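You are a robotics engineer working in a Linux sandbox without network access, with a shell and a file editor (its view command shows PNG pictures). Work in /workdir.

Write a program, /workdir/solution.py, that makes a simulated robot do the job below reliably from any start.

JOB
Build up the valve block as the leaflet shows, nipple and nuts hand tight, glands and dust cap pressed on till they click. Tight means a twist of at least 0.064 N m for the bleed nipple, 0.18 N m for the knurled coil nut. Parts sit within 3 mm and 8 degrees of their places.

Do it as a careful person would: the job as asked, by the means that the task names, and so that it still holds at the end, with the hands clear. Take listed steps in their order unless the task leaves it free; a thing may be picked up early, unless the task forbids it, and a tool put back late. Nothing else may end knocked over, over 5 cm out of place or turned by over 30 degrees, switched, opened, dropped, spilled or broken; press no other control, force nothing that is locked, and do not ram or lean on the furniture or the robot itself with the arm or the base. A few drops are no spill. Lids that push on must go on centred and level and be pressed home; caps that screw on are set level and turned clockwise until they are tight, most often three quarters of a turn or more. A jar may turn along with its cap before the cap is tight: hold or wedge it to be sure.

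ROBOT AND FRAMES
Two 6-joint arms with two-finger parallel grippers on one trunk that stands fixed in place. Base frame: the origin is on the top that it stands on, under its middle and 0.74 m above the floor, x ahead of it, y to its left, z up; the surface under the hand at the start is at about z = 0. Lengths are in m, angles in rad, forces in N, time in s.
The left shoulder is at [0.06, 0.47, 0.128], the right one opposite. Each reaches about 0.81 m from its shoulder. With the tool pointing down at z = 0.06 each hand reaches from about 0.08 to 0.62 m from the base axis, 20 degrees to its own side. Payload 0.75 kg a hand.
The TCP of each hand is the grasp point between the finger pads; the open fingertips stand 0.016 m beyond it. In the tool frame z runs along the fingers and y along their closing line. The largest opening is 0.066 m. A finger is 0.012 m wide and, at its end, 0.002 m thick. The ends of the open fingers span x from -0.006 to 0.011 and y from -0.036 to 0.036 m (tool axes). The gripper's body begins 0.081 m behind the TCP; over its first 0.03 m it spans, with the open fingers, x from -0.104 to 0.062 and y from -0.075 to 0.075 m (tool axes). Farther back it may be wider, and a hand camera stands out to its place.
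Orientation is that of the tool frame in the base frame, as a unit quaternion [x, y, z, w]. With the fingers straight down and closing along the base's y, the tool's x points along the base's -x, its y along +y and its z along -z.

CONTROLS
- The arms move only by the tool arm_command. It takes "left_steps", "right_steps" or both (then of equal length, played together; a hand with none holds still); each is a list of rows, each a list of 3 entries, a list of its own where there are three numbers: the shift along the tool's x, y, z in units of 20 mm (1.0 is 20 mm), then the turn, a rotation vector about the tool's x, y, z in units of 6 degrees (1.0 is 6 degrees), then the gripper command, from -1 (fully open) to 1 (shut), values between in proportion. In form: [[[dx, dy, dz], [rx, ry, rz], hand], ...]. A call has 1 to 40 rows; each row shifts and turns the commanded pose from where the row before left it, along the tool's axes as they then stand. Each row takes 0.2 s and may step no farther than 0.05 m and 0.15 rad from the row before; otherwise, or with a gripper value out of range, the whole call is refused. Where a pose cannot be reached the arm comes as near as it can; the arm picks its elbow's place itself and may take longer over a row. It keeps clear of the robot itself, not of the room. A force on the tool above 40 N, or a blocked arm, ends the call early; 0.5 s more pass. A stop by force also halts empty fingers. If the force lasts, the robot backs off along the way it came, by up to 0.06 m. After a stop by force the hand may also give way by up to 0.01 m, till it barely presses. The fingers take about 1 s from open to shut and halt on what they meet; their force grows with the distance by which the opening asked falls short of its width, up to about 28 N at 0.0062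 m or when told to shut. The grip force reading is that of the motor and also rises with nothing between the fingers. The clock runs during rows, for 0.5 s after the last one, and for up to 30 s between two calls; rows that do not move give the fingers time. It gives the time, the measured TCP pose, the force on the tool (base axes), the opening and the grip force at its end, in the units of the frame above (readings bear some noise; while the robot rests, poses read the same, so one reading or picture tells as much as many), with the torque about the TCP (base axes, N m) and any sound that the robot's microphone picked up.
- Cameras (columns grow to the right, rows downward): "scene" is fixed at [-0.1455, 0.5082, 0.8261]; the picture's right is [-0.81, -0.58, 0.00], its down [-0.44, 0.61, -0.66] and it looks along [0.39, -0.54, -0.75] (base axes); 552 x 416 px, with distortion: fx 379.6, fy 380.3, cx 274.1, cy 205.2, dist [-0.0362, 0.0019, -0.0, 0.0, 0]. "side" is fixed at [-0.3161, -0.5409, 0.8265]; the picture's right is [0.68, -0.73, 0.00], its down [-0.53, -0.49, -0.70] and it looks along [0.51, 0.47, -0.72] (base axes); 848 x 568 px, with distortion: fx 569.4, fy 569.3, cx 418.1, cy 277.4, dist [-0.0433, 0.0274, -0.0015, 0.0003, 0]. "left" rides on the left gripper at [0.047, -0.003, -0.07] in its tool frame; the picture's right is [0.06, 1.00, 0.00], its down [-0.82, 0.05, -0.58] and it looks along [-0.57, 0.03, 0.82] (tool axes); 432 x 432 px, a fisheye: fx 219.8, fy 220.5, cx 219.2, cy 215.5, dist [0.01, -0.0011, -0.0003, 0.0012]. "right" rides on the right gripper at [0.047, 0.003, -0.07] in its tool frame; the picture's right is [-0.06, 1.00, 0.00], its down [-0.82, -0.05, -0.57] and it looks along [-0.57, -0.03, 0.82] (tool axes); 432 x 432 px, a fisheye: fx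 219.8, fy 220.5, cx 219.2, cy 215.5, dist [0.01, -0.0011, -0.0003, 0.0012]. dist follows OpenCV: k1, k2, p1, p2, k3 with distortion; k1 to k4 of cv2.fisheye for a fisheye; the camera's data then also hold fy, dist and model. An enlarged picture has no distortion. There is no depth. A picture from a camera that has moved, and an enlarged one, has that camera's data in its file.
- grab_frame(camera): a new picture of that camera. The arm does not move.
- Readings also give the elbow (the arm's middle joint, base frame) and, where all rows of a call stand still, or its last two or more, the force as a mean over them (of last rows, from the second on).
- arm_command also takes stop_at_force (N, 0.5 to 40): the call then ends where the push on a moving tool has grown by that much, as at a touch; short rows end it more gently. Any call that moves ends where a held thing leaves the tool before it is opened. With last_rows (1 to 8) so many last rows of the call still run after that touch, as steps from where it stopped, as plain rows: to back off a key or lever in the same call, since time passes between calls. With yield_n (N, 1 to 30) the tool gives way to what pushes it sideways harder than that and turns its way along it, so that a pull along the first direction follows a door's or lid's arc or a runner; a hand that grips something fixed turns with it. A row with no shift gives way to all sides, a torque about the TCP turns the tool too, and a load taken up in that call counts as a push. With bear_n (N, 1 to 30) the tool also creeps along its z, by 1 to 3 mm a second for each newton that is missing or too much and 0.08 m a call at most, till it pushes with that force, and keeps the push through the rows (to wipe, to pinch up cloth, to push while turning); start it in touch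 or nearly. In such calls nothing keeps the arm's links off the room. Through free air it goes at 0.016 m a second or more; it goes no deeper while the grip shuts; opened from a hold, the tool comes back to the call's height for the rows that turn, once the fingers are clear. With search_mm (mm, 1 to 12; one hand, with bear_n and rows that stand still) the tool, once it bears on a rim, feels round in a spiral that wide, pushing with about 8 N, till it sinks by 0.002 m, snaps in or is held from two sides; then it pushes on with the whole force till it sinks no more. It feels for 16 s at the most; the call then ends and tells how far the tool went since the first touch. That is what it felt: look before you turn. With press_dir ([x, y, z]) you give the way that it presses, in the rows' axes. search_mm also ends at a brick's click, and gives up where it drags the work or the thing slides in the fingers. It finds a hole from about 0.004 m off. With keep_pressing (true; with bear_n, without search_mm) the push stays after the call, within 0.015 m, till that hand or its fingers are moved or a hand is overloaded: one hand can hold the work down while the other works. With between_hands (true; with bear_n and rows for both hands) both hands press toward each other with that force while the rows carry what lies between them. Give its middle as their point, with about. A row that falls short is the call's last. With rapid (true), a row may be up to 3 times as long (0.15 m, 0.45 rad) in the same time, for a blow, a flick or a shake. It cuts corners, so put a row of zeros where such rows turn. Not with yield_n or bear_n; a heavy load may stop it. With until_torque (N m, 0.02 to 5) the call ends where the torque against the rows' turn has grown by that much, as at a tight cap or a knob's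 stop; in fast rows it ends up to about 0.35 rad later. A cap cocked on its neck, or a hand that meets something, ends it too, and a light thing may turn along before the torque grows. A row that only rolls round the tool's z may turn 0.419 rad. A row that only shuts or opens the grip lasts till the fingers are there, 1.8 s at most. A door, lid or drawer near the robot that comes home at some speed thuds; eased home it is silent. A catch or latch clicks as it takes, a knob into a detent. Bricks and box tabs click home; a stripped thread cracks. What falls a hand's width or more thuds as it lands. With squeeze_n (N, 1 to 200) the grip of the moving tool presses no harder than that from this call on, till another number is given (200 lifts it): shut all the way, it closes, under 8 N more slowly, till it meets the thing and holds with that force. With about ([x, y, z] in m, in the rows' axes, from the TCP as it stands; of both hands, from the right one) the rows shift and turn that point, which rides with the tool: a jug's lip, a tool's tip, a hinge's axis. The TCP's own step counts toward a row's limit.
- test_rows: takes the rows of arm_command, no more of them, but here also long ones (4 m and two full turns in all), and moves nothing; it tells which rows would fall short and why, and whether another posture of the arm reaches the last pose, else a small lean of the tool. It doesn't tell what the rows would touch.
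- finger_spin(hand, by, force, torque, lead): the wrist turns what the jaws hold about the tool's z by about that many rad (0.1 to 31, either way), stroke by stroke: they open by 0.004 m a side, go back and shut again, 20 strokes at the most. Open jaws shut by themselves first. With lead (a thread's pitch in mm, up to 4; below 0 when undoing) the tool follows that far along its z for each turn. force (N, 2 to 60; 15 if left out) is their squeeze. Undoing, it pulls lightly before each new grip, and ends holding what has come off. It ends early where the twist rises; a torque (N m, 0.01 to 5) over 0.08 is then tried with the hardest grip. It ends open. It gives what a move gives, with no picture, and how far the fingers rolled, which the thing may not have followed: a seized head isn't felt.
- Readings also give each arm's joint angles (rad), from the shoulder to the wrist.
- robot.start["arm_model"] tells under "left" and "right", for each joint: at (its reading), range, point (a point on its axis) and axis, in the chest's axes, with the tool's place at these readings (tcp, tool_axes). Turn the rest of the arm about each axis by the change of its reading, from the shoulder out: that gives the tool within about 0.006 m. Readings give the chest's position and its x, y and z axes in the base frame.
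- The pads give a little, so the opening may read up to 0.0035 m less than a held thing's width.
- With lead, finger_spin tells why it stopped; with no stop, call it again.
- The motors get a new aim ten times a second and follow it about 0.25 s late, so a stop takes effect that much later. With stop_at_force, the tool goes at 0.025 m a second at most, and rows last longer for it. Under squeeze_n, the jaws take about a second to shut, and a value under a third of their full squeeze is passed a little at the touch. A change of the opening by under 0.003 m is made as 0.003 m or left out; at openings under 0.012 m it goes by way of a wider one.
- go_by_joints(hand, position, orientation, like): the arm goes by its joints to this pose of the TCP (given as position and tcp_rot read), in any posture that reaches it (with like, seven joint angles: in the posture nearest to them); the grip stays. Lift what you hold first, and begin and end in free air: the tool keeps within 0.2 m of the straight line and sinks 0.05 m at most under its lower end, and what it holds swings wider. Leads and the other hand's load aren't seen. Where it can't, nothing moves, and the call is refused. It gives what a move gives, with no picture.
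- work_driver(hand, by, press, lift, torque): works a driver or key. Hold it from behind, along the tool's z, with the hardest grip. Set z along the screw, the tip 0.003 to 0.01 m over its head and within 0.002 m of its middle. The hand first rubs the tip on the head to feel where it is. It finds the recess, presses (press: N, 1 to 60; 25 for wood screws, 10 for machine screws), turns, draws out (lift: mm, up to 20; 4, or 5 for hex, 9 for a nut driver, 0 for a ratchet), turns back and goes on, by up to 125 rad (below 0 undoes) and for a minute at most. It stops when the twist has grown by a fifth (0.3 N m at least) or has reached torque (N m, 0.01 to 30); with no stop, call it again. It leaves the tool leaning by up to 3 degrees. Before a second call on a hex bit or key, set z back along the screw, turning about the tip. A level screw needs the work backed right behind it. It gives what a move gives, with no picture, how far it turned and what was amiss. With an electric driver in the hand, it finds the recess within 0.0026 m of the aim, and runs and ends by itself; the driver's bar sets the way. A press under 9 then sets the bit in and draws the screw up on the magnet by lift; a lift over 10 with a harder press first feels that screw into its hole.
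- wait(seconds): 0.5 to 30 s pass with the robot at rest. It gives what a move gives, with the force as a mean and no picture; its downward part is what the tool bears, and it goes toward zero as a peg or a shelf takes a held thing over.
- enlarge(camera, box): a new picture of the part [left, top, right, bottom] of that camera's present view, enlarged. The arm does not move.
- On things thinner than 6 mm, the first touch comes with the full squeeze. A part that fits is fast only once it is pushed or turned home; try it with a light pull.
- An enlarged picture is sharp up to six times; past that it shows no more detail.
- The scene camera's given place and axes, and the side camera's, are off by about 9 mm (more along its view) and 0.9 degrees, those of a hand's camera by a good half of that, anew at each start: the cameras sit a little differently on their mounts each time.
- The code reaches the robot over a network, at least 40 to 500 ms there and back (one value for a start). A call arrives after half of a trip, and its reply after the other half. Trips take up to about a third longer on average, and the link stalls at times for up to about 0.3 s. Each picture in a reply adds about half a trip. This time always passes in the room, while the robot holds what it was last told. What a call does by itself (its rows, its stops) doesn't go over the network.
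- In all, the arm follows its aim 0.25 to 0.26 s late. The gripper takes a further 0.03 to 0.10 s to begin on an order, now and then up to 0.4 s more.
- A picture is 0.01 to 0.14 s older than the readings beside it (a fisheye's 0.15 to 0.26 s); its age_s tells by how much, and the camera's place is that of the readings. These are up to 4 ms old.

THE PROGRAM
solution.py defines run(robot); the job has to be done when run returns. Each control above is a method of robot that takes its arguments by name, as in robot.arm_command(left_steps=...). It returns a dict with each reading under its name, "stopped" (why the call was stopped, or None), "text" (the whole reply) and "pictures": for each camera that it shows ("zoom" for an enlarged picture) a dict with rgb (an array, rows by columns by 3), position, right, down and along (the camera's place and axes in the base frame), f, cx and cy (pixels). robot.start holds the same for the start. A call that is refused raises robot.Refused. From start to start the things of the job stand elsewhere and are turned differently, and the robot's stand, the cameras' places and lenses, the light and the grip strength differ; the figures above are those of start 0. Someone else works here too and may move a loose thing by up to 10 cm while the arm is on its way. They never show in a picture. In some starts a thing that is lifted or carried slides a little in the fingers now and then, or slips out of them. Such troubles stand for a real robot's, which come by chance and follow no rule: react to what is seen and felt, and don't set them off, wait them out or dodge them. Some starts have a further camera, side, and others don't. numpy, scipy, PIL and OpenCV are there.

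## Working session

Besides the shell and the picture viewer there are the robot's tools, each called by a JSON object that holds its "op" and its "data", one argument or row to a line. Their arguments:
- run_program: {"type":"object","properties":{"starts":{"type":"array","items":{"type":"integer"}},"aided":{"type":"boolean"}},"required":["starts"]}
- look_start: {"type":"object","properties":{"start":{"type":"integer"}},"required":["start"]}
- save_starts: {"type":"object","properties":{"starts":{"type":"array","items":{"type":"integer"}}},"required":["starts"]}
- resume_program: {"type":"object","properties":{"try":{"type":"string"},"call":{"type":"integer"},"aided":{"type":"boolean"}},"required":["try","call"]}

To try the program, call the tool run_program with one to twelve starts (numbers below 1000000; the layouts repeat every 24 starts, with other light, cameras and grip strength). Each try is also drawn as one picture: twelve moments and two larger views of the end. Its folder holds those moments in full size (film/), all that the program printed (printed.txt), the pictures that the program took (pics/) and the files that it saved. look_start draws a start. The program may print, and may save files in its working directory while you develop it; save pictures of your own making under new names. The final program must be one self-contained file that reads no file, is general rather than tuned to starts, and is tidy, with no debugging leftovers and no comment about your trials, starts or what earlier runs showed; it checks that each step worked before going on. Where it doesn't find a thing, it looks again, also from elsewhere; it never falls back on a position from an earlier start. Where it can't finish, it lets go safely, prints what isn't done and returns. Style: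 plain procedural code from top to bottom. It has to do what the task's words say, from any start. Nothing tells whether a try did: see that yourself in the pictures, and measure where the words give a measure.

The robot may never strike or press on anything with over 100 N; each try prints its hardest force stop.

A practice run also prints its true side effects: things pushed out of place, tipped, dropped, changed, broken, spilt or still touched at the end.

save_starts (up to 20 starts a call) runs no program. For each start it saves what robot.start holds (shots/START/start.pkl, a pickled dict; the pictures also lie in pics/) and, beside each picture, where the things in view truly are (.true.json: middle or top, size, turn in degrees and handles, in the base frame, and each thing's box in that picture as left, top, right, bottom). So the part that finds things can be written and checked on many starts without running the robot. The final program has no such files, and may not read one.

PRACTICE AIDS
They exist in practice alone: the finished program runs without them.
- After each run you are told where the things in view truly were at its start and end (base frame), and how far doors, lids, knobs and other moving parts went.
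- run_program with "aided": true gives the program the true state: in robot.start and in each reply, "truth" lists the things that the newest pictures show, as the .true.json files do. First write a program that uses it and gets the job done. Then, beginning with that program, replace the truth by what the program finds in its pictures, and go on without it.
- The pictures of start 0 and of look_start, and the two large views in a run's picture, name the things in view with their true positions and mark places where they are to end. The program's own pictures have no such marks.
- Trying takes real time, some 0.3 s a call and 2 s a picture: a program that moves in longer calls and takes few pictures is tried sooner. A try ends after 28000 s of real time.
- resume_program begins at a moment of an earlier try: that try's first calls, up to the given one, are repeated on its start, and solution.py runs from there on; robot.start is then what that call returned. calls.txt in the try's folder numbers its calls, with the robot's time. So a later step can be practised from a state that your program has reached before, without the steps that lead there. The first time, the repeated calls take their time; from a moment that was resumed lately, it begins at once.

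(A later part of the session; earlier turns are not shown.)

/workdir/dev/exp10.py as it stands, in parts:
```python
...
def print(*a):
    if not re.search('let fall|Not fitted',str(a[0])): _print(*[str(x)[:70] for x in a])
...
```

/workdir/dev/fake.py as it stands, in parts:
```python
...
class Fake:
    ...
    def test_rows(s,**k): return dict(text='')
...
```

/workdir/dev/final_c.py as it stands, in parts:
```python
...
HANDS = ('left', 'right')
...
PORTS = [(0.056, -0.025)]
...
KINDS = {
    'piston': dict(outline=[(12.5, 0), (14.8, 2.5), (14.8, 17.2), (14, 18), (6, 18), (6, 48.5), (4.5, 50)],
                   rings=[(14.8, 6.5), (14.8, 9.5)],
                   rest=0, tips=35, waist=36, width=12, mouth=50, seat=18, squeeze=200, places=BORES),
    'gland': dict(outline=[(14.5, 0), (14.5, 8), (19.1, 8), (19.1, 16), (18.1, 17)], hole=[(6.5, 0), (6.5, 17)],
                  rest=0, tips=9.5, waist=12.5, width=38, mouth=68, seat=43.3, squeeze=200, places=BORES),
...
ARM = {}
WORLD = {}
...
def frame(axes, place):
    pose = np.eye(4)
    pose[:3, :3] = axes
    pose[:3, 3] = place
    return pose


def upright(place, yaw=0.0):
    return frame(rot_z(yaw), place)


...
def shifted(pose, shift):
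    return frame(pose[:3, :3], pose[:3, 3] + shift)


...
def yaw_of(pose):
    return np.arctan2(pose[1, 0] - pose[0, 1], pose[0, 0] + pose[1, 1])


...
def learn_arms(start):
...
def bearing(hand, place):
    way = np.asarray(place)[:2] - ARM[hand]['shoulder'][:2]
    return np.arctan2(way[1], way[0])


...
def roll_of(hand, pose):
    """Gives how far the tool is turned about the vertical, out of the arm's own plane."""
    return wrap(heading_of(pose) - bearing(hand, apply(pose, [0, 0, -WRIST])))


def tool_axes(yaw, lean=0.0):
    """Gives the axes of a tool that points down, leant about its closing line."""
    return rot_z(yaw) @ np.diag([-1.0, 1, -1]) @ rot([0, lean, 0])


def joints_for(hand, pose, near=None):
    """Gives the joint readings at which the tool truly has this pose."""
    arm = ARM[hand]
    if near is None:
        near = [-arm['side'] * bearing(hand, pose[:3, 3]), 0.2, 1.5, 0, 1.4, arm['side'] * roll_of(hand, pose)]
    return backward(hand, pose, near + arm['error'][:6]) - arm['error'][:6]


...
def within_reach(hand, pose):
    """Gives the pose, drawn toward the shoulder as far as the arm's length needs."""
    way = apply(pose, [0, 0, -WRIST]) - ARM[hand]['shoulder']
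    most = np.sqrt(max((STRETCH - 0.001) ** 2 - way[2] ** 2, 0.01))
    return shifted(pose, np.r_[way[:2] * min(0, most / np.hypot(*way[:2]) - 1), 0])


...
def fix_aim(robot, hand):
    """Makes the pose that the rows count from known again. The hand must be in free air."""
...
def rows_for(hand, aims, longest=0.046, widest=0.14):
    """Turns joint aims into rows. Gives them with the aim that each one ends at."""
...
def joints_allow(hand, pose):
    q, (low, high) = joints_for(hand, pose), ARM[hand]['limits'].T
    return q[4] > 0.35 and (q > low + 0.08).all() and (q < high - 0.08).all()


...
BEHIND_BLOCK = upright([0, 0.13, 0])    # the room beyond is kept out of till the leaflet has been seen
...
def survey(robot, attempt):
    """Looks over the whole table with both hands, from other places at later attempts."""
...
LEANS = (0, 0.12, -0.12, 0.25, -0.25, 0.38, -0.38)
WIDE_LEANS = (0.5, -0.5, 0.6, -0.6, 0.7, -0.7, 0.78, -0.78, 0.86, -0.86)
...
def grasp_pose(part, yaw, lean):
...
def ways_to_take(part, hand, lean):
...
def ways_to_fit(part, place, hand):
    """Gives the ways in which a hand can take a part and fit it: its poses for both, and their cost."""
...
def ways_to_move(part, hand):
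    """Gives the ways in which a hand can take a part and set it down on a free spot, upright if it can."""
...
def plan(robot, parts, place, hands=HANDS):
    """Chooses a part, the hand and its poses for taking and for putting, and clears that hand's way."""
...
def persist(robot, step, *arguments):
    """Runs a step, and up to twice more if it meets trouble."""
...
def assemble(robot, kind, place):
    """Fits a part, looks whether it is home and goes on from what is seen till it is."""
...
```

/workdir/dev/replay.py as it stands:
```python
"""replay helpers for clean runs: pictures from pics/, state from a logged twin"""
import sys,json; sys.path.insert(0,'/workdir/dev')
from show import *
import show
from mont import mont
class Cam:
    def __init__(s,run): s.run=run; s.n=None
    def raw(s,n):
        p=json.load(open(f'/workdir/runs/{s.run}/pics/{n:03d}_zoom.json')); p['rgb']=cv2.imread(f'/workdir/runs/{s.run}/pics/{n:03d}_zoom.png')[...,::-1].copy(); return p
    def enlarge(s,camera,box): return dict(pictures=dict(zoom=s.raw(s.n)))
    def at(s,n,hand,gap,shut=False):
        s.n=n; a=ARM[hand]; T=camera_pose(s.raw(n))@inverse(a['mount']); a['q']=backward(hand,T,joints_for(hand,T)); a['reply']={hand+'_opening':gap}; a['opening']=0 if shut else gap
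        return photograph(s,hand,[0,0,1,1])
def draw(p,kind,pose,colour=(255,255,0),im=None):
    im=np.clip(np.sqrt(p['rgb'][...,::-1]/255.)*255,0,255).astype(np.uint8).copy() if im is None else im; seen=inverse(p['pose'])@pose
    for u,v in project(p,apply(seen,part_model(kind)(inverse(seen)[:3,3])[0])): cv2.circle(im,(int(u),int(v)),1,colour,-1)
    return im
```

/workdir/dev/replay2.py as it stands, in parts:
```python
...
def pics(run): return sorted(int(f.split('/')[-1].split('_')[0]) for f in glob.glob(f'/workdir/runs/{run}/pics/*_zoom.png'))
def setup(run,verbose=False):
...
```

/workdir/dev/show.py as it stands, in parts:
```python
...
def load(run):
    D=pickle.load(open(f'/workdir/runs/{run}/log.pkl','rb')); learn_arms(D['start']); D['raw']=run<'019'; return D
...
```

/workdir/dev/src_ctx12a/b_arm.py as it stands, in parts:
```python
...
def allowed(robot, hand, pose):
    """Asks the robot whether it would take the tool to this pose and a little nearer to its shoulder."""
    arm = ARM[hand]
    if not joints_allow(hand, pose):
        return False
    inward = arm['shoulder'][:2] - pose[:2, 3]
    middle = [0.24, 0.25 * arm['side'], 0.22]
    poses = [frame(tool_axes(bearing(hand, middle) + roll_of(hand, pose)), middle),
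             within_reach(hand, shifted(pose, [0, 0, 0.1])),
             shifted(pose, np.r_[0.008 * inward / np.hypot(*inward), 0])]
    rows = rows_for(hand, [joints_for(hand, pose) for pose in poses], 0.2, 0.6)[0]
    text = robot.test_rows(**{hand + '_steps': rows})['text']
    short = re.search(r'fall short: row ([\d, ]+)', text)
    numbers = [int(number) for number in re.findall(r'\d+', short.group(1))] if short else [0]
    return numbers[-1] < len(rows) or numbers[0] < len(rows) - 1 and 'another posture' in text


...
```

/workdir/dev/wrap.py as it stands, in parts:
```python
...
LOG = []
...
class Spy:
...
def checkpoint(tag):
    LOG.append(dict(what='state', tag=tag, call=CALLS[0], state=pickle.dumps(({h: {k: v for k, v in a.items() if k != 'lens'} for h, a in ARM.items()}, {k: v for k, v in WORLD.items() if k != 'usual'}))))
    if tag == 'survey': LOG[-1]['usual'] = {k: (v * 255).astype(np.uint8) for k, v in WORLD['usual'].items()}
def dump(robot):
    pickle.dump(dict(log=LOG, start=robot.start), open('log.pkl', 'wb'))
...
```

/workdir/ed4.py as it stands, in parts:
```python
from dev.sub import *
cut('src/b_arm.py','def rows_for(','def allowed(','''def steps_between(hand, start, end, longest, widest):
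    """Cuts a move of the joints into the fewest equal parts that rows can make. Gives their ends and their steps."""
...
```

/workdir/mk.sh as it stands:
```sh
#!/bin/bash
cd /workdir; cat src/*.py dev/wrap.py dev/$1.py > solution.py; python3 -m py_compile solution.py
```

View /workdir/runs/031_start21/film.png

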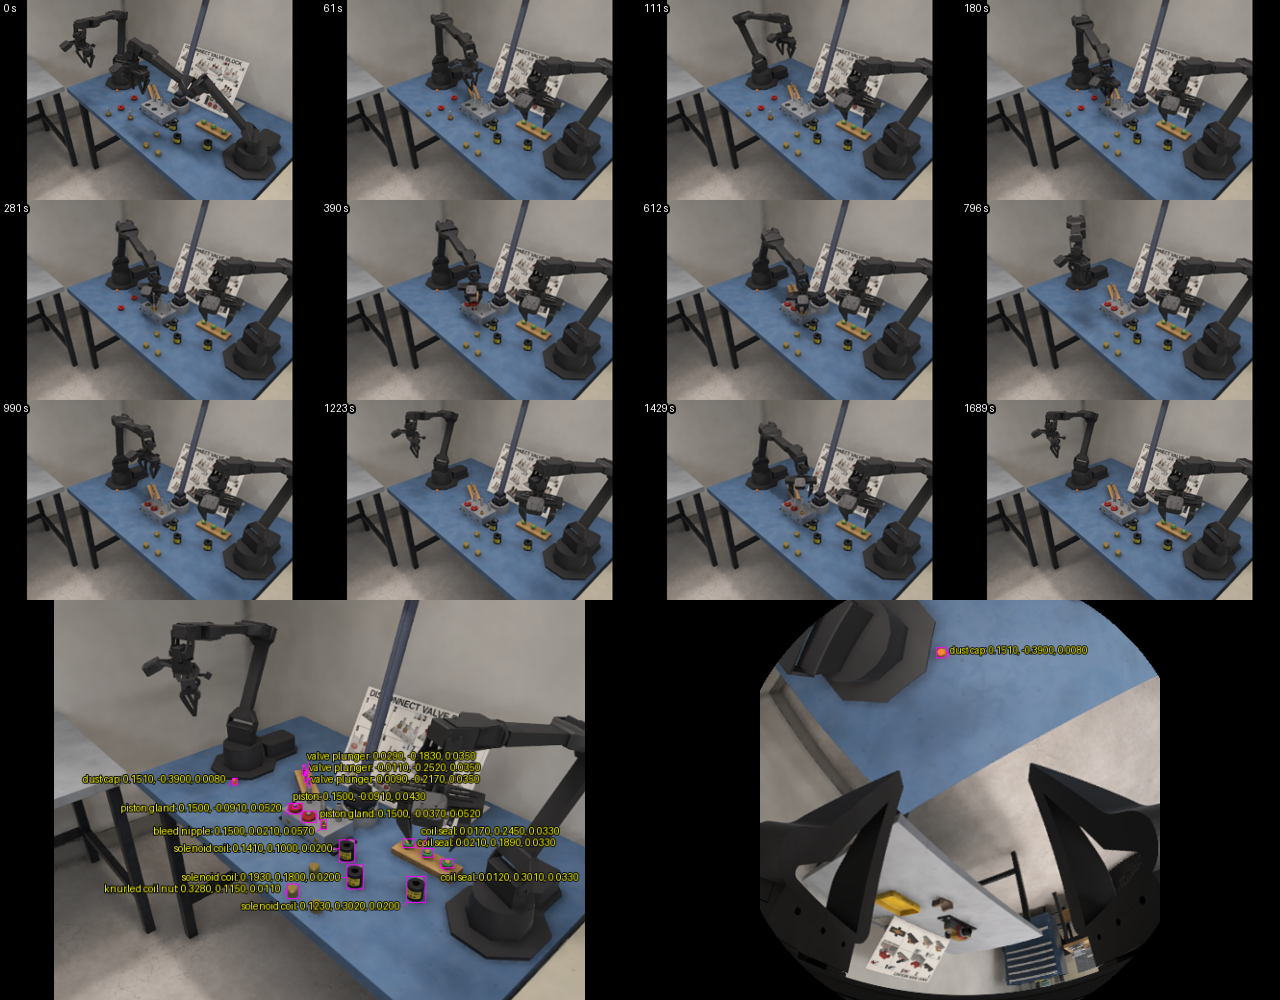

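{"op": "save_starts", "data": {
  "starts": [18,19,20,21]
}}

```text
shots/18: start.pkl, pics/000_scene.true.json, pics/000_right.true.json, pics/000_left.true.json, pics/000_side.true.json
shots/19: start.pkl, pics/000_scene.true.json, pics/000_right.true.json, pics/000_left.true.json, pics/000_side.true.json
shots/20: start.pkl, pics/000_scene.true.json, pics/000_right.true.json, pics/000_left.true.json, pics/000_side.true.json
shots/21: start.pkl, pics/000_scene.true.json, pics/000_right.true.json, pics/000_left.true.json, pics/000_side.true.json
```

```bash
cd /workdir; cat > t99.py <<'E'
import sys; sys.path.insert(0,'dev')
from replay2 import *
np.set_printoptions(precision=4)
R=setup('031_start21'); print(len(WORLD['views']),WORLD['block'][:3,3]*1000,np.degrees(yaw_of(WORLD['block'])))
for h in HANDS: print(h,ARM[h]['error'].round(4).tolist(),ARM[h]['shoulder'],ARM[h]['limits'].round(2).tolist())
pickle.dump((WORLD['block'],{h:ARM[h]['error'] for h in HANDS}),open('cal21.pkl','wb'))
WORLD['fitted']=[(k,p) for k in list(KINDS)[:3] for p in KINDS[k]['places']]
part=dict(kind='cap',pose=upright([.151,-.39,0]),ground=0.); WORLD['parts']=[part]
for h in HANDS:
    for lean in LEANS+WIDE_LEANS:
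        w=ways_to_take(part,h,lean)
        print(h,lean,[('%.0f'%np.degrees(roll_of(h,x['take'])),'%.1f'%x['cost'],int(joints_allow(h,x['take']))) for x in w])
W=ways_to_fit(part,PORTS[0],'right'); print(len(W),min([w['cost'] for w in W]+[99]))
W=ways_to_move(part,'right'); print(len(W),min([w['cost'] for w in W]+[99]))
E
python3 t99.py; ls dev/exp*; head -40 dev/exp8.py
```

```text
18 [116.9921 -33.6105   0.    ] 90.13675722517716
left [0.0176, 0.007, -0.0083, -0.0507, 0.033, -0.0091, -0.0035, 0.0066, 0.0043, -0.004, 0.0019, 0.0022] [0.06   0.4702 0.1279] [[-3.05, 3.05], [-1.82, 1.22], [0.03, 3.11], [-3.05, 3.05], [-1.83, 2.2], [-3.05, 3.05]]
right [0.0166, -0.0028, -0.0041, -0.0083, 0.0135, 0.059, -0.0006, -0.0009, -0.0052, 0.0062, -0.0035, 0.0005] [ 0.06   -0.4698  0.1279] [[-3.05, 3.05], [-1.82, 1.22], [0.03, 3.11], [-3.05, 3.05], [-1.83, 2.2], [-3.05, 3.05]]
left 0 []
left 0.12 []
left -0.12 []
left 0.25 []
left -0.25 []
left 0.38 []
left -0.38 []
left 0.5 []
left -0.5 []
left 0.6 []
left -0.6 []
left 0.7 []
left -0.7 []
left 0.78 []
left -0.78 []
left 0.86 []
left -0.86 []
right 0 []
right 0.12 []
right -0.12 []
right 0.25 [('-8', '0.7', 1), ('3', '0.6', 1)]
right -0.25 []
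right 0.38 [('-16', '1.1', 1), ('-7', '0.7', 1), ('2', '0.6', 1), ('11', '0.8', 1)]
right -0.38 []
right 0.5 [('-22', '4.0', 1), ('-14', '0.8', 1), ('-6', '0.7', 1), ('2', '0.6', 1), ('10', '0.7', 1), ('18', '2.5', 1)]
right -0.5 [('-162', '2.3', 1)]
right 0.6 [('-20', '3.6', 1), ('-13', '0.8', 1), ('-6', '0.6', 1), ('2', '0.6', 1), ('9', '0.7', 1), ('17', '2.2', 1), ('24', '5.0', 1)]
right -0.6 [('159', '3.3', 0), ('-163', '1.6', 1)]
right 0.7 [('-19', '3.3', 1), ('-12', '0.8', 1), ('-5', '0.6', 1), ('2', '0.5', 1), ('9', '0.7', 1), ('16', '1.9', 1), ('22', '4.5', 1), ('-26', '5.9', 1)]
right -0.7 [('161', '2.8', 0), ('-157', '4.4', 1)]
right 0.78 [('-18', '3.1', 1), ('-12', '1.4', 1), ('-5', '1.4', 1), ('2', '1.4', 1), ('8', '1.4', 1), ('15', '1.6', 1), ('21', '4.3', 1), ('28', '6.8', 1), ('-24', '5.4', 1)]
right -0.78 [('155', '5.5', 0), ('162', '2.6', 0), ('-158', '3.9', 1)]
right 0.86 [('-17', '13.6', 1), ('-11', '13.6', 1), ('-5', '13.6', 1), ('2', '13.6', 1), ('8', '13.6', 1), ('14', '13.6', 1), ('20', '13.6', 1), ('26', '13.6', 1), ('-23', '13.6', 1)]
right -0.86 [('156', '4.8', 0), ('162', '2.3', 0), ('-159', '3.7', 1)]
104 1.788997695849475
2832 5.849634818305538
dev/exp1.py
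dev/exp10.py
dev/exp11.py
dev/exp12.py
dev/exp2.py
dev/exp3.py
dev/exp4.py
dev/exp5.py
dev/exp6.py
dev/exp7.py
dev/exp8.py
dev/exp9.py
def seal_trials(robot,place,offsets):
    kind='seal'; parts=[p for p in WORLD['parts'] if p['kind']==kind]
    way=plan(robot,parts,place); part=way['part']; hand=way['hand']
    look_at_part(robot,hand,part,heading_of(way['take'])); way=plan(robot,[part],place,[hand]); held=grip(robot,way)
    WORLD['parts']=[p for p in WORLD['parts'] if p is not part]; rise(robot,hand,.03); yaw=heading_of(way['put']); hover=spot_of(place,hover_height(kind))
    carry(robot,hand,kind,held,pose_for(held,hover,yaw)); held=look_at_held(robot,hand,kind,held)
    for dx,dy in offsets:
        if tilt_of(np.diag([-1,1,-1])@held[:3,:3]@np.eye(3))>.5 or held[2,3]<.006: break
        block=block_in(picture_of_block(robot,hand,place,spot_of(place,0)),extent(kind,true_tool(hand)@held))
        mouth=apply(block,[*place,.102])+true_tool(hand)[:3,:3]@[dx*MM,dy*MM,0]; goal=pose_for(held,mouth,yaw)@held
        e=enter(robot,hand,kind,held,goal); gap=true_tool(hand)[:3,:3].T@((true_tool(hand)@held)[:3,3]-apply(block,[*place,.102]))
        l=e and lower(robot,hand,held,goal,.091); z=foot_height(hand,held); F=ARM[hand]['reply'][hand+'_force'][2]
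        new=look_at_held(robot,hand,kind,held); c=inverse(held)@new
        note('trial',asked=np.array([dx,dy])*MM,gap=gap,entered=e,lowered=l,z=z,F=F,move=new[:3,3]-held[:3,3],turn=rotvec(new[:3,:3]@held[:3,:3].T)*.0573,roll=roll_of(hand,true_tool(hand)))
        held=new; rise(robot,hand,hover[2]+.003-foot_height(hand,held),.005); go(robot,hand,within_reach(hand,pose_for(held,hover+[0,0,.003],yaw)),.005); fix_aim(robot,hand)
        held=look_at_held(robot,hand,kind,held)
    return hand,held
def drop(robot,hand,rng):
    for _ in range(50):
        spot=spot_of((rng.uniform(.0,.26)*(1 if apply(inverse(WORLD['block']),ARM[hand]['shoulder'])[0]>0 else -1),rng.uniform(-.1,.08)),rng.uniform(.12,.17))
        pose=frame(tool_axes(bearing(hand,spot)+rng.uniform(-1,1),rng.uniform(-.2,.2)),spot)
        if reach_left(hand,pose)>.01 and clearance(apply(pose,hand_points(.06)),standing_things())>.015: break
    travel(robot,hand,shifted(pose,[0,.03*ARM[hand]['side'],0]),.035); go(robot,hand,pose,.005,opening=.06); WORLD['held']=None
def run(robot):
    robot=Spy(robot); learn_arms(robot.start); WORLD.update(parts=[],racks=[],fitted=[],views=[],clicked=False,leaflet=upright([0,.13,0]))
    rng=np.random.default_rng(int(abs(robot.start['left_position'][0]*1e5+robot.start['right_position'][1]*1e6)))
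    try:
        for hand in HANDS: fix_aim(robot,hand)
        WORLD['busy']='right'
        for hand in HANDS: calibrate_hand(robot,hand)
        survey(robot); checkpoint('survey')
        for place,offs,sq in ((TUBES[0],[(0,0),(.7,0),(-.7,0),(0,1.3),(1.3,0),(-1.3,0)],200),(TUBES[2],[(0,0),(0,-1.3),(-1.3,0),(1.3,0),(0,2),(2,0)],200)):
            KINDS['seal']['squeeze']=sq
            try: hand,held=seal_trials(robot,place,offs)
            except Trouble as e: print(CALLS[0],e); hand=WORLD['busy']; rise(robot,hand,.04)
            if place==TUBES[0]: drop(robot,hand,rng)
            else: set_fingers(robot,hand,.04); rise(robot,hand,.03)
        for kind in ('nut','coil','plunger','piston','gland','cap','nipple'):
            try:
                place=KINDS[kind]['places'][0]; way=plan(robot,[p for p in WORLD['parts'] if p['kind']==kind],place); part=way['part']; hand=way['hand']
```

```bash
cd /workdir; cat > dev/exp13.py <<'E'
def probe(robot,hand,pose):
    arm=ARM[hand]; middle=[0.24,0.25*arm['side'],0.22]
    poses=[frame(tool_axes(bearing(hand,middle)+roll_of(hand,pose)),middle),within_reach(hand,shifted(pose,[0,0,.1]))]
    rows=rows_for(hand,[joints_for(hand,p) for p in poses],.2,.6)[0]; n=len(rows)
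    down=[shifted(pose,[0,0,z]) for z in (.08,.06,.04,.03,.02,.01,0)]
    inward=arm['shoulder'][:2]-pose[:2,3]; down+=[shifted(pose,np.r_[d*inward/np.hypot(*inward),0]) for d in (.004,.008,.016)]
    rows=rows_for(hand,[joints_for(hand,p) for p in poses+down],.2,.6)[0]
    text=robot.test_rows(**{hand+'_steps':rows})['text']
    short=re.search(r'fall short: row ([\d, ]+)',text); nums=[int(x) for x in re.findall(r'\d+',short.group(1))] if short else []
    return ''.join('x' if i+1 in nums else '.' for i in range(n-1,len(rows))),text
def run(robot):
    robot=Spy(robot); learn_arms(robot.start); WORLD.update(parts=[],racks=[],fitted=[],views=[],clicked=False,leaflet=BEHIND_BLOCK)
    hand='right'; fix_aim(robot,hand); R=[]
    for b in (41,0):
      for r in (.121,.135,.15):
        foot=np.r_[ARM[hand]['shoulder'][:2]+r*np.array([np.cos(np.radians(b)),np.sin(np.radians(b))]),0]; part=dict(kind='cap',pose=upright(foot),ground=0.)
        for lean,roll in [(0,0),(.12,0),(.25,0),(.38,0),(.5,0),(.6,0),(.7,0),(.78,0),(.5,25),(.7,25),(0,90),(0,150),(-.25,150),(-.5,150),(-.7,150)]:
            pose=grasp_pose(part,np.radians(b+roll),lean); s,t=probe(robot,hand,pose); R.append((b,r,lean,roll,s,t,pose))
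    pickle.dump(R,open('probe.pkl','wb'))
E
./mk.sh exp13
```

```text
(no output)
```

{"op": "run_program", "data": {
  "starts": [21],
  "aided": true
}}

```text
start 21: the program ran to its end; ended at 50 s after 91 calls; force stops 0; side effects: none; picture: runs/033_start21/film.png
truly, at the start (base frame, m): piston middle [0.256, -0.106, 0.025], turned 80.0 degrees; piston middle [0.325, -0.21, 0.025], turned 88.0 degrees; valve plunger middle [-0.011, -0.252, 0.035], turned 61.0 degrees; coil seal middle [0.021, 0.189, 0.033], turned 95.0 degrees; solenoid coil middle [0.141, 0.1, 0.02], turned 109.0 degrees; valve plunger middle [0.009, -0.217, 0.035], turned 61.0 degrees; coil seal middle [0.017, 0.245, 0.033], turned 95.0 degrees; solenoid coil middle [0.193, 0.18, 0.02], turned 110.0 degrees; valve plunger middle [0.029, -0.183, 0.035], turned 61.0 degrees; coil seal middle [0.012, 0.301, 0.033], turned 95.0 degrees; solenoid coil middle [0.123, 0.302, 0.02], turned 107.0 degrees; piston gland middle [0.243, -0.211, 0.009], turned 92.0 degrees; piston gland middle [0.127, -0.247, 0.009], turned 69.0 degrees; bleed nipple middle [0.048, -0.148, 0.037], turned 61.0 degrees; dust cap middle [0.151, -0.39, 0.008], turned 103.0 degrees; knurled coil nut middle [0.328, 0.115, 0.011], turned 95.0 degrees
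truly, at the end (base frame, m): piston middle [0.256, -0.106, 0.025], turned 80.0 degrees; piston middle [0.325, -0.21, 0.025], turned 88.0 degrees; valve plunger middle [-0.011, -0.252, 0.035], turned 61.0 degrees; coil seal middle [0.021, 0.189, 0.033], turned 95.0 degrees; solenoid coil middle [0.141, 0.1, 0.02], turned 109.0 degrees; valve plunger middle [0.009, -0.217, 0.035], turned 61.0 degrees; coil seal middle [0.017, 0.245, 0.033], turned 95.0 degrees; solenoid coil middle [0.193, 0.18, 0.02], turned 110.0 degrees; valve plunger middle [0.029, -0.183, 0.035], turned 61.0 degrees; coil seal middle [0.012, 0.301, 0.033], turned 95.0 degrees; solenoid coil middle [0.123, 0.302, 0.02], turned 107.0 degrees; piston gland middle [0.243, -0.211, 0.009], turned 92.0 degrees; piston gland middle [0.127, -0.247, 0.009], turned 69.0 degrees; bleed nipple middle [0.048, -0.148, 0.037], turned 61.0 degrees; dust cap middle [0.151, -0.39, 0.008], turned 103.0 degrees; knurled coil nut middle [0.328, 0.115, 0.011], turned 95.0 degrees
```

```bash
cd /workdir; cp dev/final_c.py solution.py; python3 - <<'E'
import pickle
R=pickle.load(open('runs/033_start21/probe.pkl','rb'))
for b,r,l,ro,s,t,p in R[:45]: print(b,r,l,ro,s)
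print([x[4] for x in R[45:60]])
for i in (2,4,6,13): print(R[i][5][:700],'\n')
E
```

```text
41 0.121 0 0 ...xxxxxxxx
41 0.121 0.12 0 ......xxxxx
41 0.121 0.25 0 ..........x
41 0.121 0.38 0 ..........x
41 0.121 0.5 0 ..........x
41 0.121 0.6 0 ...........
41 0.121 0.7 0 ...........
41 0.121 0.78 0 ...........
41 0.121 0.5 25 ..xxxxxxxxx
41 0.121 0.7 25 ..xxxxxxxxx
41 0.121 0 90 ..xxxxxxxxx
41 0.121 0 150 ..xxxxxxxxx
41 0.121 -0.25 150 ..xxxxxxxxx
41 0.121 -0.5 150 ..xxxxxxxxx
41 0.121 -0.7 150 ..xxxxxxxxx
41 0.135 0 0 .........xx
41 0.135 0.12 0 ..........x
41 0.135 0.25 0 ...........
41 0.135 0.38 0 ...........
41 0.135 0.5 0 ...........
41 0.135 0.6 0 ...........
41 0.135 0.7 0 ...........
41 0.135 0.78 0 ...........
41 0.135 0.5 25 ...........
41 0.135 0.7 25 ...........
41 0.135 0 90 ..xxxxxxxxx
41 0.135 0 150 ..xxxxxxxxx
41 0.135 -0.25 150 ..xxxxxxxxx
41 0.135 -0.5 150 ..xxxxxxxxx
41 0.135 -0.7 150 ..xxxxxxxxx
41 0.15 0 0 ...........
41 0.15 0.12 0 ...........
41 0.15 0.25 0 ...........
41 0.15 0.38 0 ...........
41 0.15 0.5 0 ...........
41 0.15 0.6 0 ...........
41 0.15 0.7 0 ...........
41 0.15 0.78 0 ...........
41 0.15 0.5 25 ...........
41 0.15 0.7 25 ...........
41 0.15 0 90 ..xxxxxxxxx
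41 0.15 0 150 ...xxxxxxxx
41 0.15 -0.25 150 .........xx
41 0.15 -0.5 150 ...........
41 0.15 -0.7 150 ...........
['...xxxxxxxx', '......xxxxx', '.........xx', '..........x', '..........x', '...........', '...........', '...........', '..xxxxxxxxx', '..xxxxxxxxx', '..xxxxxxxxx', '..xxxxxxxxx', '.xxxxxxxxxx', '.xxxxxxxxxx', '.xxxxxxxxxx']
right hand would fall short: row 14 (row 14: the arm would meet the robot's body; short by 0.011 m and 0.0 rad; no clear posture reaches the last pose from here) 

right hand would fall short: row 13 (row 13: the arm would meet the robot's body; short by 0.003 m and 0.0 rad; no clear posture reaches the last pose from here; it does with the tool turned by [-0.175, 0.192, 0.0] rad about the base axes) 

every row is in reach 

right hand would fall short: row 11, 12, 13, 14, 15, 16, 17, 18, 19 (row 11: the arm would meet the robot's body; short by 0.021 m and 0.0 rad; no clear posture reaches the last pose from here) 
```

```bash
cd /workdir; grep -n test_rows runs/031_start21/calls.txt | awk -F: '{print $1}' | awk 'NR==1{s=$1;p=$1;next} $1!=p+1{print s"-"p; s=$1} {p=$1} END{print s"-"p}' | tr '\n' ' '; cat > dev/exp14.py <<'E'
def run(robot):
    robot=Spy(robot); learn_arms(robot.start); WORLD.update(parts=[],racks=[],used=[],fitted=[],views=[],clicked=False,leaflet=BEHIND_BLOCK,busy='right')
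    WORLD['block']=upright([.117,-.0336,0],np.radians(90.14))
    ARM['left']['error']=np.array([0.0176, 0.007, -0.0083, -0.0507, 0.033, -0.0091, -0.0035, 0.0066, 0.0043, -0.004, 0.0019, 0.0022])
    ARM['right']['error']=np.array([0.0166, -0.0028, -0.0041, -0.0083, 0.0135, 0.059, -0.0006, -0.0009, -0.0052, 0.0062, -0.0035, 0.0005])
    WORLD['fitted']=[(k,p) for k in list(KINDS)[:3] for p in KINDS[k]['places']]
    hand='right'; fix_aim(robot,hand)
    old=globals()['allowed']
    def spy(robot,hand,pose):
        ok=old(robot,hand,pose); print(hand,np.round(pose[:3,3]*1000),'roll %.0f lean %.2f'%(np.degrees(roll_of(hand,pose)),np.arcsin(pose[2,0])),ok,LOG[-1]['out']['text'][:150] if LOG[-1]['what']=='call' else ''); return ok
    globals()['allowed']=spy
    for foot in ([.151,-.39,0],[.1485,-.392,0]):
        part=dict(kind='cap',pose=upright(foot),ground=0.); WORLD['parts']=[part]; print(foot)
        try: way=plan(robot,[part],PORTS[0]); print('way',way['cost'],'spot' in way)
        except Trouble as e: print(e)
E
./mk.sh exp14; python3 - <<'E'
import sys; sys.path.insert(0,'/workdir/dev')
from replay2 import *
print([ (k,np.round(Cam('031_start21').raw(k)['position'],3).tolist()) for k in pics('031_start21')[40:62]])
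E
```

```text
71-72 76-77 103-104 108-109 139-140 144-145 170-171 175-176 205-206 210-211 341-362 398-419 423-444 480-499 535-555 591-612 616-637 673-690 726-746 750-771 807-826 862-880 916-937 941-962 [(146, [0.108, -0.057, 0.179]), (168, [0.087, -0.072, 0.214]), (174, [0.104, -0.266, 0.213]), (178, [0.102, -0.282, 0.11]), (184, [0.117, -0.12, 0.172]), (185, [0.117, -0.12, 0.172]), (203, [0.1, -0.142, 0.206]), (208, [0.217, -0.227, 0.208]), (215, [0.202, -0.231, 0.11]), (220, [0.116, -0.067, 0.169]), (221, [0.116, -0.067, 0.169]), (241, [0.102, -0.084, 0.211]), (246, [0.023, -0.168, 0.213]), (251, [0.007, -0.168, 0.146]), (256, [0.113, 0.0, 0.159]), (257, [0.112, -0.0, 0.158]), (282, [0.092, 0.066, 0.212]), (388, [0.083, -0.003, 0.21]), (416, [0.082, -0.001, 0.213]), (419, [0.173, -0.044, 0.208]), (422, [0.231, -0.125, 0.308]), (424, [0.091, -0.119, 0.309])]
```

{"op": "run_program", "data": {
  "starts": [21],
  "aided": true
}}

```text
start 21: the program ran to its end; ended at 24 s after 42 calls; force stops 0; side effects: none; picture: runs/034_start21/film.png
truly, at the start (base frame, m): piston middle [0.256, -0.106, 0.025], turned 80.0 degrees; piston middle [0.325, -0.21, 0.025], turned 88.0 degrees; valve plunger middle [-0.011, -0.252, 0.035], turned 61.0 degrees; coil seal middle [0.021, 0.189, 0.033], turned 95.0 degrees; solenoid coil middle [0.141, 0.1, 0.02], turned 109.0 degrees; valve plunger middle [0.009, -0.217, 0.035], turned 61.0 degrees; coil seal middle [0.017, 0.245, 0.033], turned 95.0 degrees; solenoid coil middle [0.193, 0.18, 0.02], turned 110.0 degrees; valve plunger middle [0.029, -0.183, 0.035], turned 61.0 degrees; coil seal middle [0.012, 0.301, 0.033], turned 95.0 degrees; solenoid coil middle [0.123, 0.302, 0.02], turned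 107.0 degrees; piston gland middle [0.243, -0.211, 0.009], turned 92.0 degrees; piston gland middle [0.127, -0.247, 0.009], turned 69.0 degrees; bleed nipple middle [0.048, -0.148, 0.037], turned 61.0 degrees; dust cap middle [0.151, -0.39, 0.008], turned 103.0 degrees; knurled coil nut middle [0.328, 0.115, 0.011], turned 95.0 degrees
truly, at the end (base frame, m): piston middle [0.256, -0.106, 0.025], turned 80.0 degrees; piston middle [0.325, -0.21, 0.025], turned 88.0 degrees; valve plunger middle [-0.011, -0.252, 0.035], turned 61.0 degrees; coil seal middle [0.021, 0.189, 0.033], turned 95.0 degrees; solenoid coil middle [0.141, 0.1, 0.02], turned 109.0 degrees; valve plunger middle [0.009, -0.217, 0.035], turned 61.0 degrees; coil seal middle [0.017, 0.245, 0.033], turned 95.0 degrees; solenoid coil middle [0.193, 0.18, 0.02], turned 110.0 degrees; valve plunger middle [0.029, -0.183, 0.035], turned 61.0 degrees; coil seal middle [0.012, 0.301, 0.033], turned 95.0 degrees; solenoid coil middle [0.123, 0.302, 0.02], turned 107.0 degrees; piston gland middle [0.243, -0.211, 0.009], turned 92.0 degrees; piston gland middle [0.127, -0.247, 0.009], turned 69.0 degrees; bleed nipple middle [0.048, -0.148, 0.037], turned 61.0 degrees; dust cap middle [0.151, -0.39, 0.008], turned 103.0 degrees; knurled coil nut middle [0.328, 0.115, 0.011], turned 95.0 degrees
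 0.0 rad; another posture of the arm reaches the l
right [ 158. -383.   16.] roll 2 lean 0.78 False right hand would fall short: row 5 (row 5: the arm would meet the robot's body; short by 0.072 m and 0.0 rad; another posture of the arm reaches the l
right [ 160. -385.   16.] roll -5 lean 0.78 False right hand would fall short: row 5 (row 5: the arm would meet the robot's body; short by 0.082 m and 0.0 rad; another posture of the arm reaches the l
right [ 150. -386.   21.] roll -163 lean -0.60 False right hand would fall short: row 8 (row 8: the arm would meet the robot's body; short by 0.083 m and 0.0 rad; no clear posture reaches the last pose f
right [ 157. -392.   21.] roll 161 lean -0.70 False right hand would fall short: row 8 (row 8: the arm would meet the robot's body; short by 0.083 m and 0.0 rad; no clear posture reaches the last pose f
right [ 158. -392.   21.] roll 162 lean -0.78 False right hand would fall short: row 8 (row 8: the arm would meet the robot's body; short by 0.083 m and 0.0 rad; no clear posture reaches the last pose f
right [ 159. -392.   20.] roll 163 lean -0.86 False right hand would fall short: row 8 (row 8: the arm would meet the robot's body; short by 0.083 m and 0.0 rad; no clear posture reaches the last pose f
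right [ 155. -392.   21.] roll 159 lean -0.60 False right hand would fall short: row 8 (row 8: the arm would meet the robot's body; short by 0.083 m and 0.0 rad; no clear posture reaches the last pose f
right [ 148. -384.   21.] roll -158 lean -0.70 False right hand would fall short: row 7 (row 7: the arm would meet the robot's body; short by 0.082 m and 0.0 rad; no clear posture reaches the last pose f
right [ 148. -383.   21.] roll -159 lean -0.78 False right hand would fall short: row 7 (row 7: the arm would meet the robot's body; short by 0.082 m and 0.0 rad; no clear posture reaches the last pose f
right [ 148. -382.   20.] roll -160 lean -0.86 False right hand would fall short: row 7 (row 7: the arm would meet the robot's body; short by 0.081 m and 0.0 rad; no clear posture reaches the last pose f
right [ 158. -382.   16.] roll 2 lean 0.86 False right hand would fall short: row 5 (row 5: the arm would meet the robot's body; short by 0.071 m and 0.0 rad; another posture of the arm reaches the l
right [ 161. -385.   16.] roll -5 lean 0.86 False right hand would fall short: row 5 (row 5: the arm would meet the robot's body; short by 0.081 m and 0.0 rad; another posture of the arm reaches the l
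it is out of reach
```

```bash
cd /workdir; cp dev/final_c.py solution.py; cut -c1-260 runs/034_start21/printed.txt | head -12
```

```text
[0.151, -0.39, 0]
right [ 156. -385.   20.] roll 3 lean 0.25 False right hand would fall short: row 5 (row 5: the arm would meet the robot's body; short by 0.045 m and 0.0 rad; no clear posture reaches the last pose f
right [ 157. -387.   20.] roll -8 lean 0.25 False right hand would fall short: row 5 (row 5: the arm would meet the robot's body; short by 0.082 m and 0.0 rad; no clear posture reaches the last pose f
right [ 157. -384.   19.] roll 2 lean 0.38 False right hand would fall short: row 4 (row 4: the arm would meet the robot's body; short by 0.046 m and 0.0 rad; another posture of the arm reaches the l
right [ 159. -386.   19.] roll -7 lean 0.38 False right hand would fall short: row 4 (row 4: the arm would meet the robot's body; short by 0.082 m and 0.0 rad; no clear posture reaches the last pose f
right [ 155. -382.   19.] roll 11 lean 0.38 False right hand would fall short: row 4 (row 4: the arm would meet the robot's body; short by 0.079 m and 0.0 rad; no clear posture reaches the last pose f
right [ 159. -388.   19.] roll -16 lean 0.38 False right hand would fall short: row 4 (row 4: the arm would meet the robot's body; short by 0.085 m and 0.0 rad; no clear posture reaches the last pose f
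right [ 158. -383.   19.] roll 2 lean 0.50 False right hand would fall short: row 4 (row 4: the arm would meet the robot's body; short by 0.041 m and 0.0 rad; another posture of the arm reaches the l
right [ 160. -385.   19.] roll -6 lean 0.50 False right hand would fall short: row 4 (row 4: the arm would meet the robot's body; short by 0.081 m and 0.0 rad; another posture of the arm reaches the l
right [ 159. -382.   18.] roll 2 lean 0.60 False right hand would fall short: row 5 (row 5: the arm would meet the robot's body; short by 0.058 m and 0.0 rad; another posture of the arm reaches the l
right [ 161. -384.   18.] roll -6 lean 0.60 False right hand would fall short: row 5 (row 5: the arm would meet the robot's body; short by 0.079 m and 0.0 rad; another posture of the arm reaches the l
right [ 160. -381.   17.] roll 2 lean 0.70 False right hand would fall short: row 5 (row 5: the arm would meet the robot's body; short by 0.055 m and 0.0 rad; another posture of the arm reaches the l
```

```bash
cd /workdir; python3 - <<'E'
import sys; sys.path.insert(0,'/workdir')
from dev.sub import *
sub('src/b_arm.py',"""    poses = [frame(tool_axes(bearing(hand, middle) + roll_of(hand, pose)), middle),
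             within_reach(hand, shifted(pose, [0, 0, 0.1])),
             shifted(pose, np.r_[0.008 * inward / np.hypot(*inward), 0])]
""","""    descent = [within_reach(hand, shifted(pose, [0, 0, height])) for height in (0.1, 0.08, 0.06, 0.04, 0.02, 0)]
    poses = [frame(tool_axes(bearing(hand, middle) + roll_of(hand, pose)), middle), *descent,
             shifted(pose, np.r_[0.008 * inward / np.hypot(*inward), 0])]
""","numbers[0] < len(rows) - 1 and 'another","numbers[0] < len(rows) - len(descent) and 'another")
E
cat dev/exp6.py; cat > dev/exp15.py <<'E'
def run(robot):
    robot=Spy(robot); learn_arms(robot.start); WORLD.update(parts=[],racks=[],decoys=[],used=[],fitted=[],views=[],leaflet=BEHIND_BLOCK,busy='right',kind=None,held=None,clicked=False)
    try:
        for hand in HANDS: fix_aim(robot,hand)
        for hand in HANDS: persist(robot,calibrate_hand,hand)
        WORLD['lost']=WORLD['block'][:3,3]; survey(robot,0); checkpoint('survey')
        assemble(robot,'nipple',PORTS[0]); assemble(robot,'cap',PORTS[0])
    except Exception: print(traceback.format_exc())
    dump(robot)
E
./mk.sh exp15
```

```text
_run=run
def run(robot):
    robot=Spy(robot)
    try: _run(robot)
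    except Exception: print(traceback.format_exc()[-500:])
    finally: dump(robot)
    for l in LOG:
        if l['what']=='fatal' and 'Trouble:' not in l['text']: print(l['text'][-500:])
```

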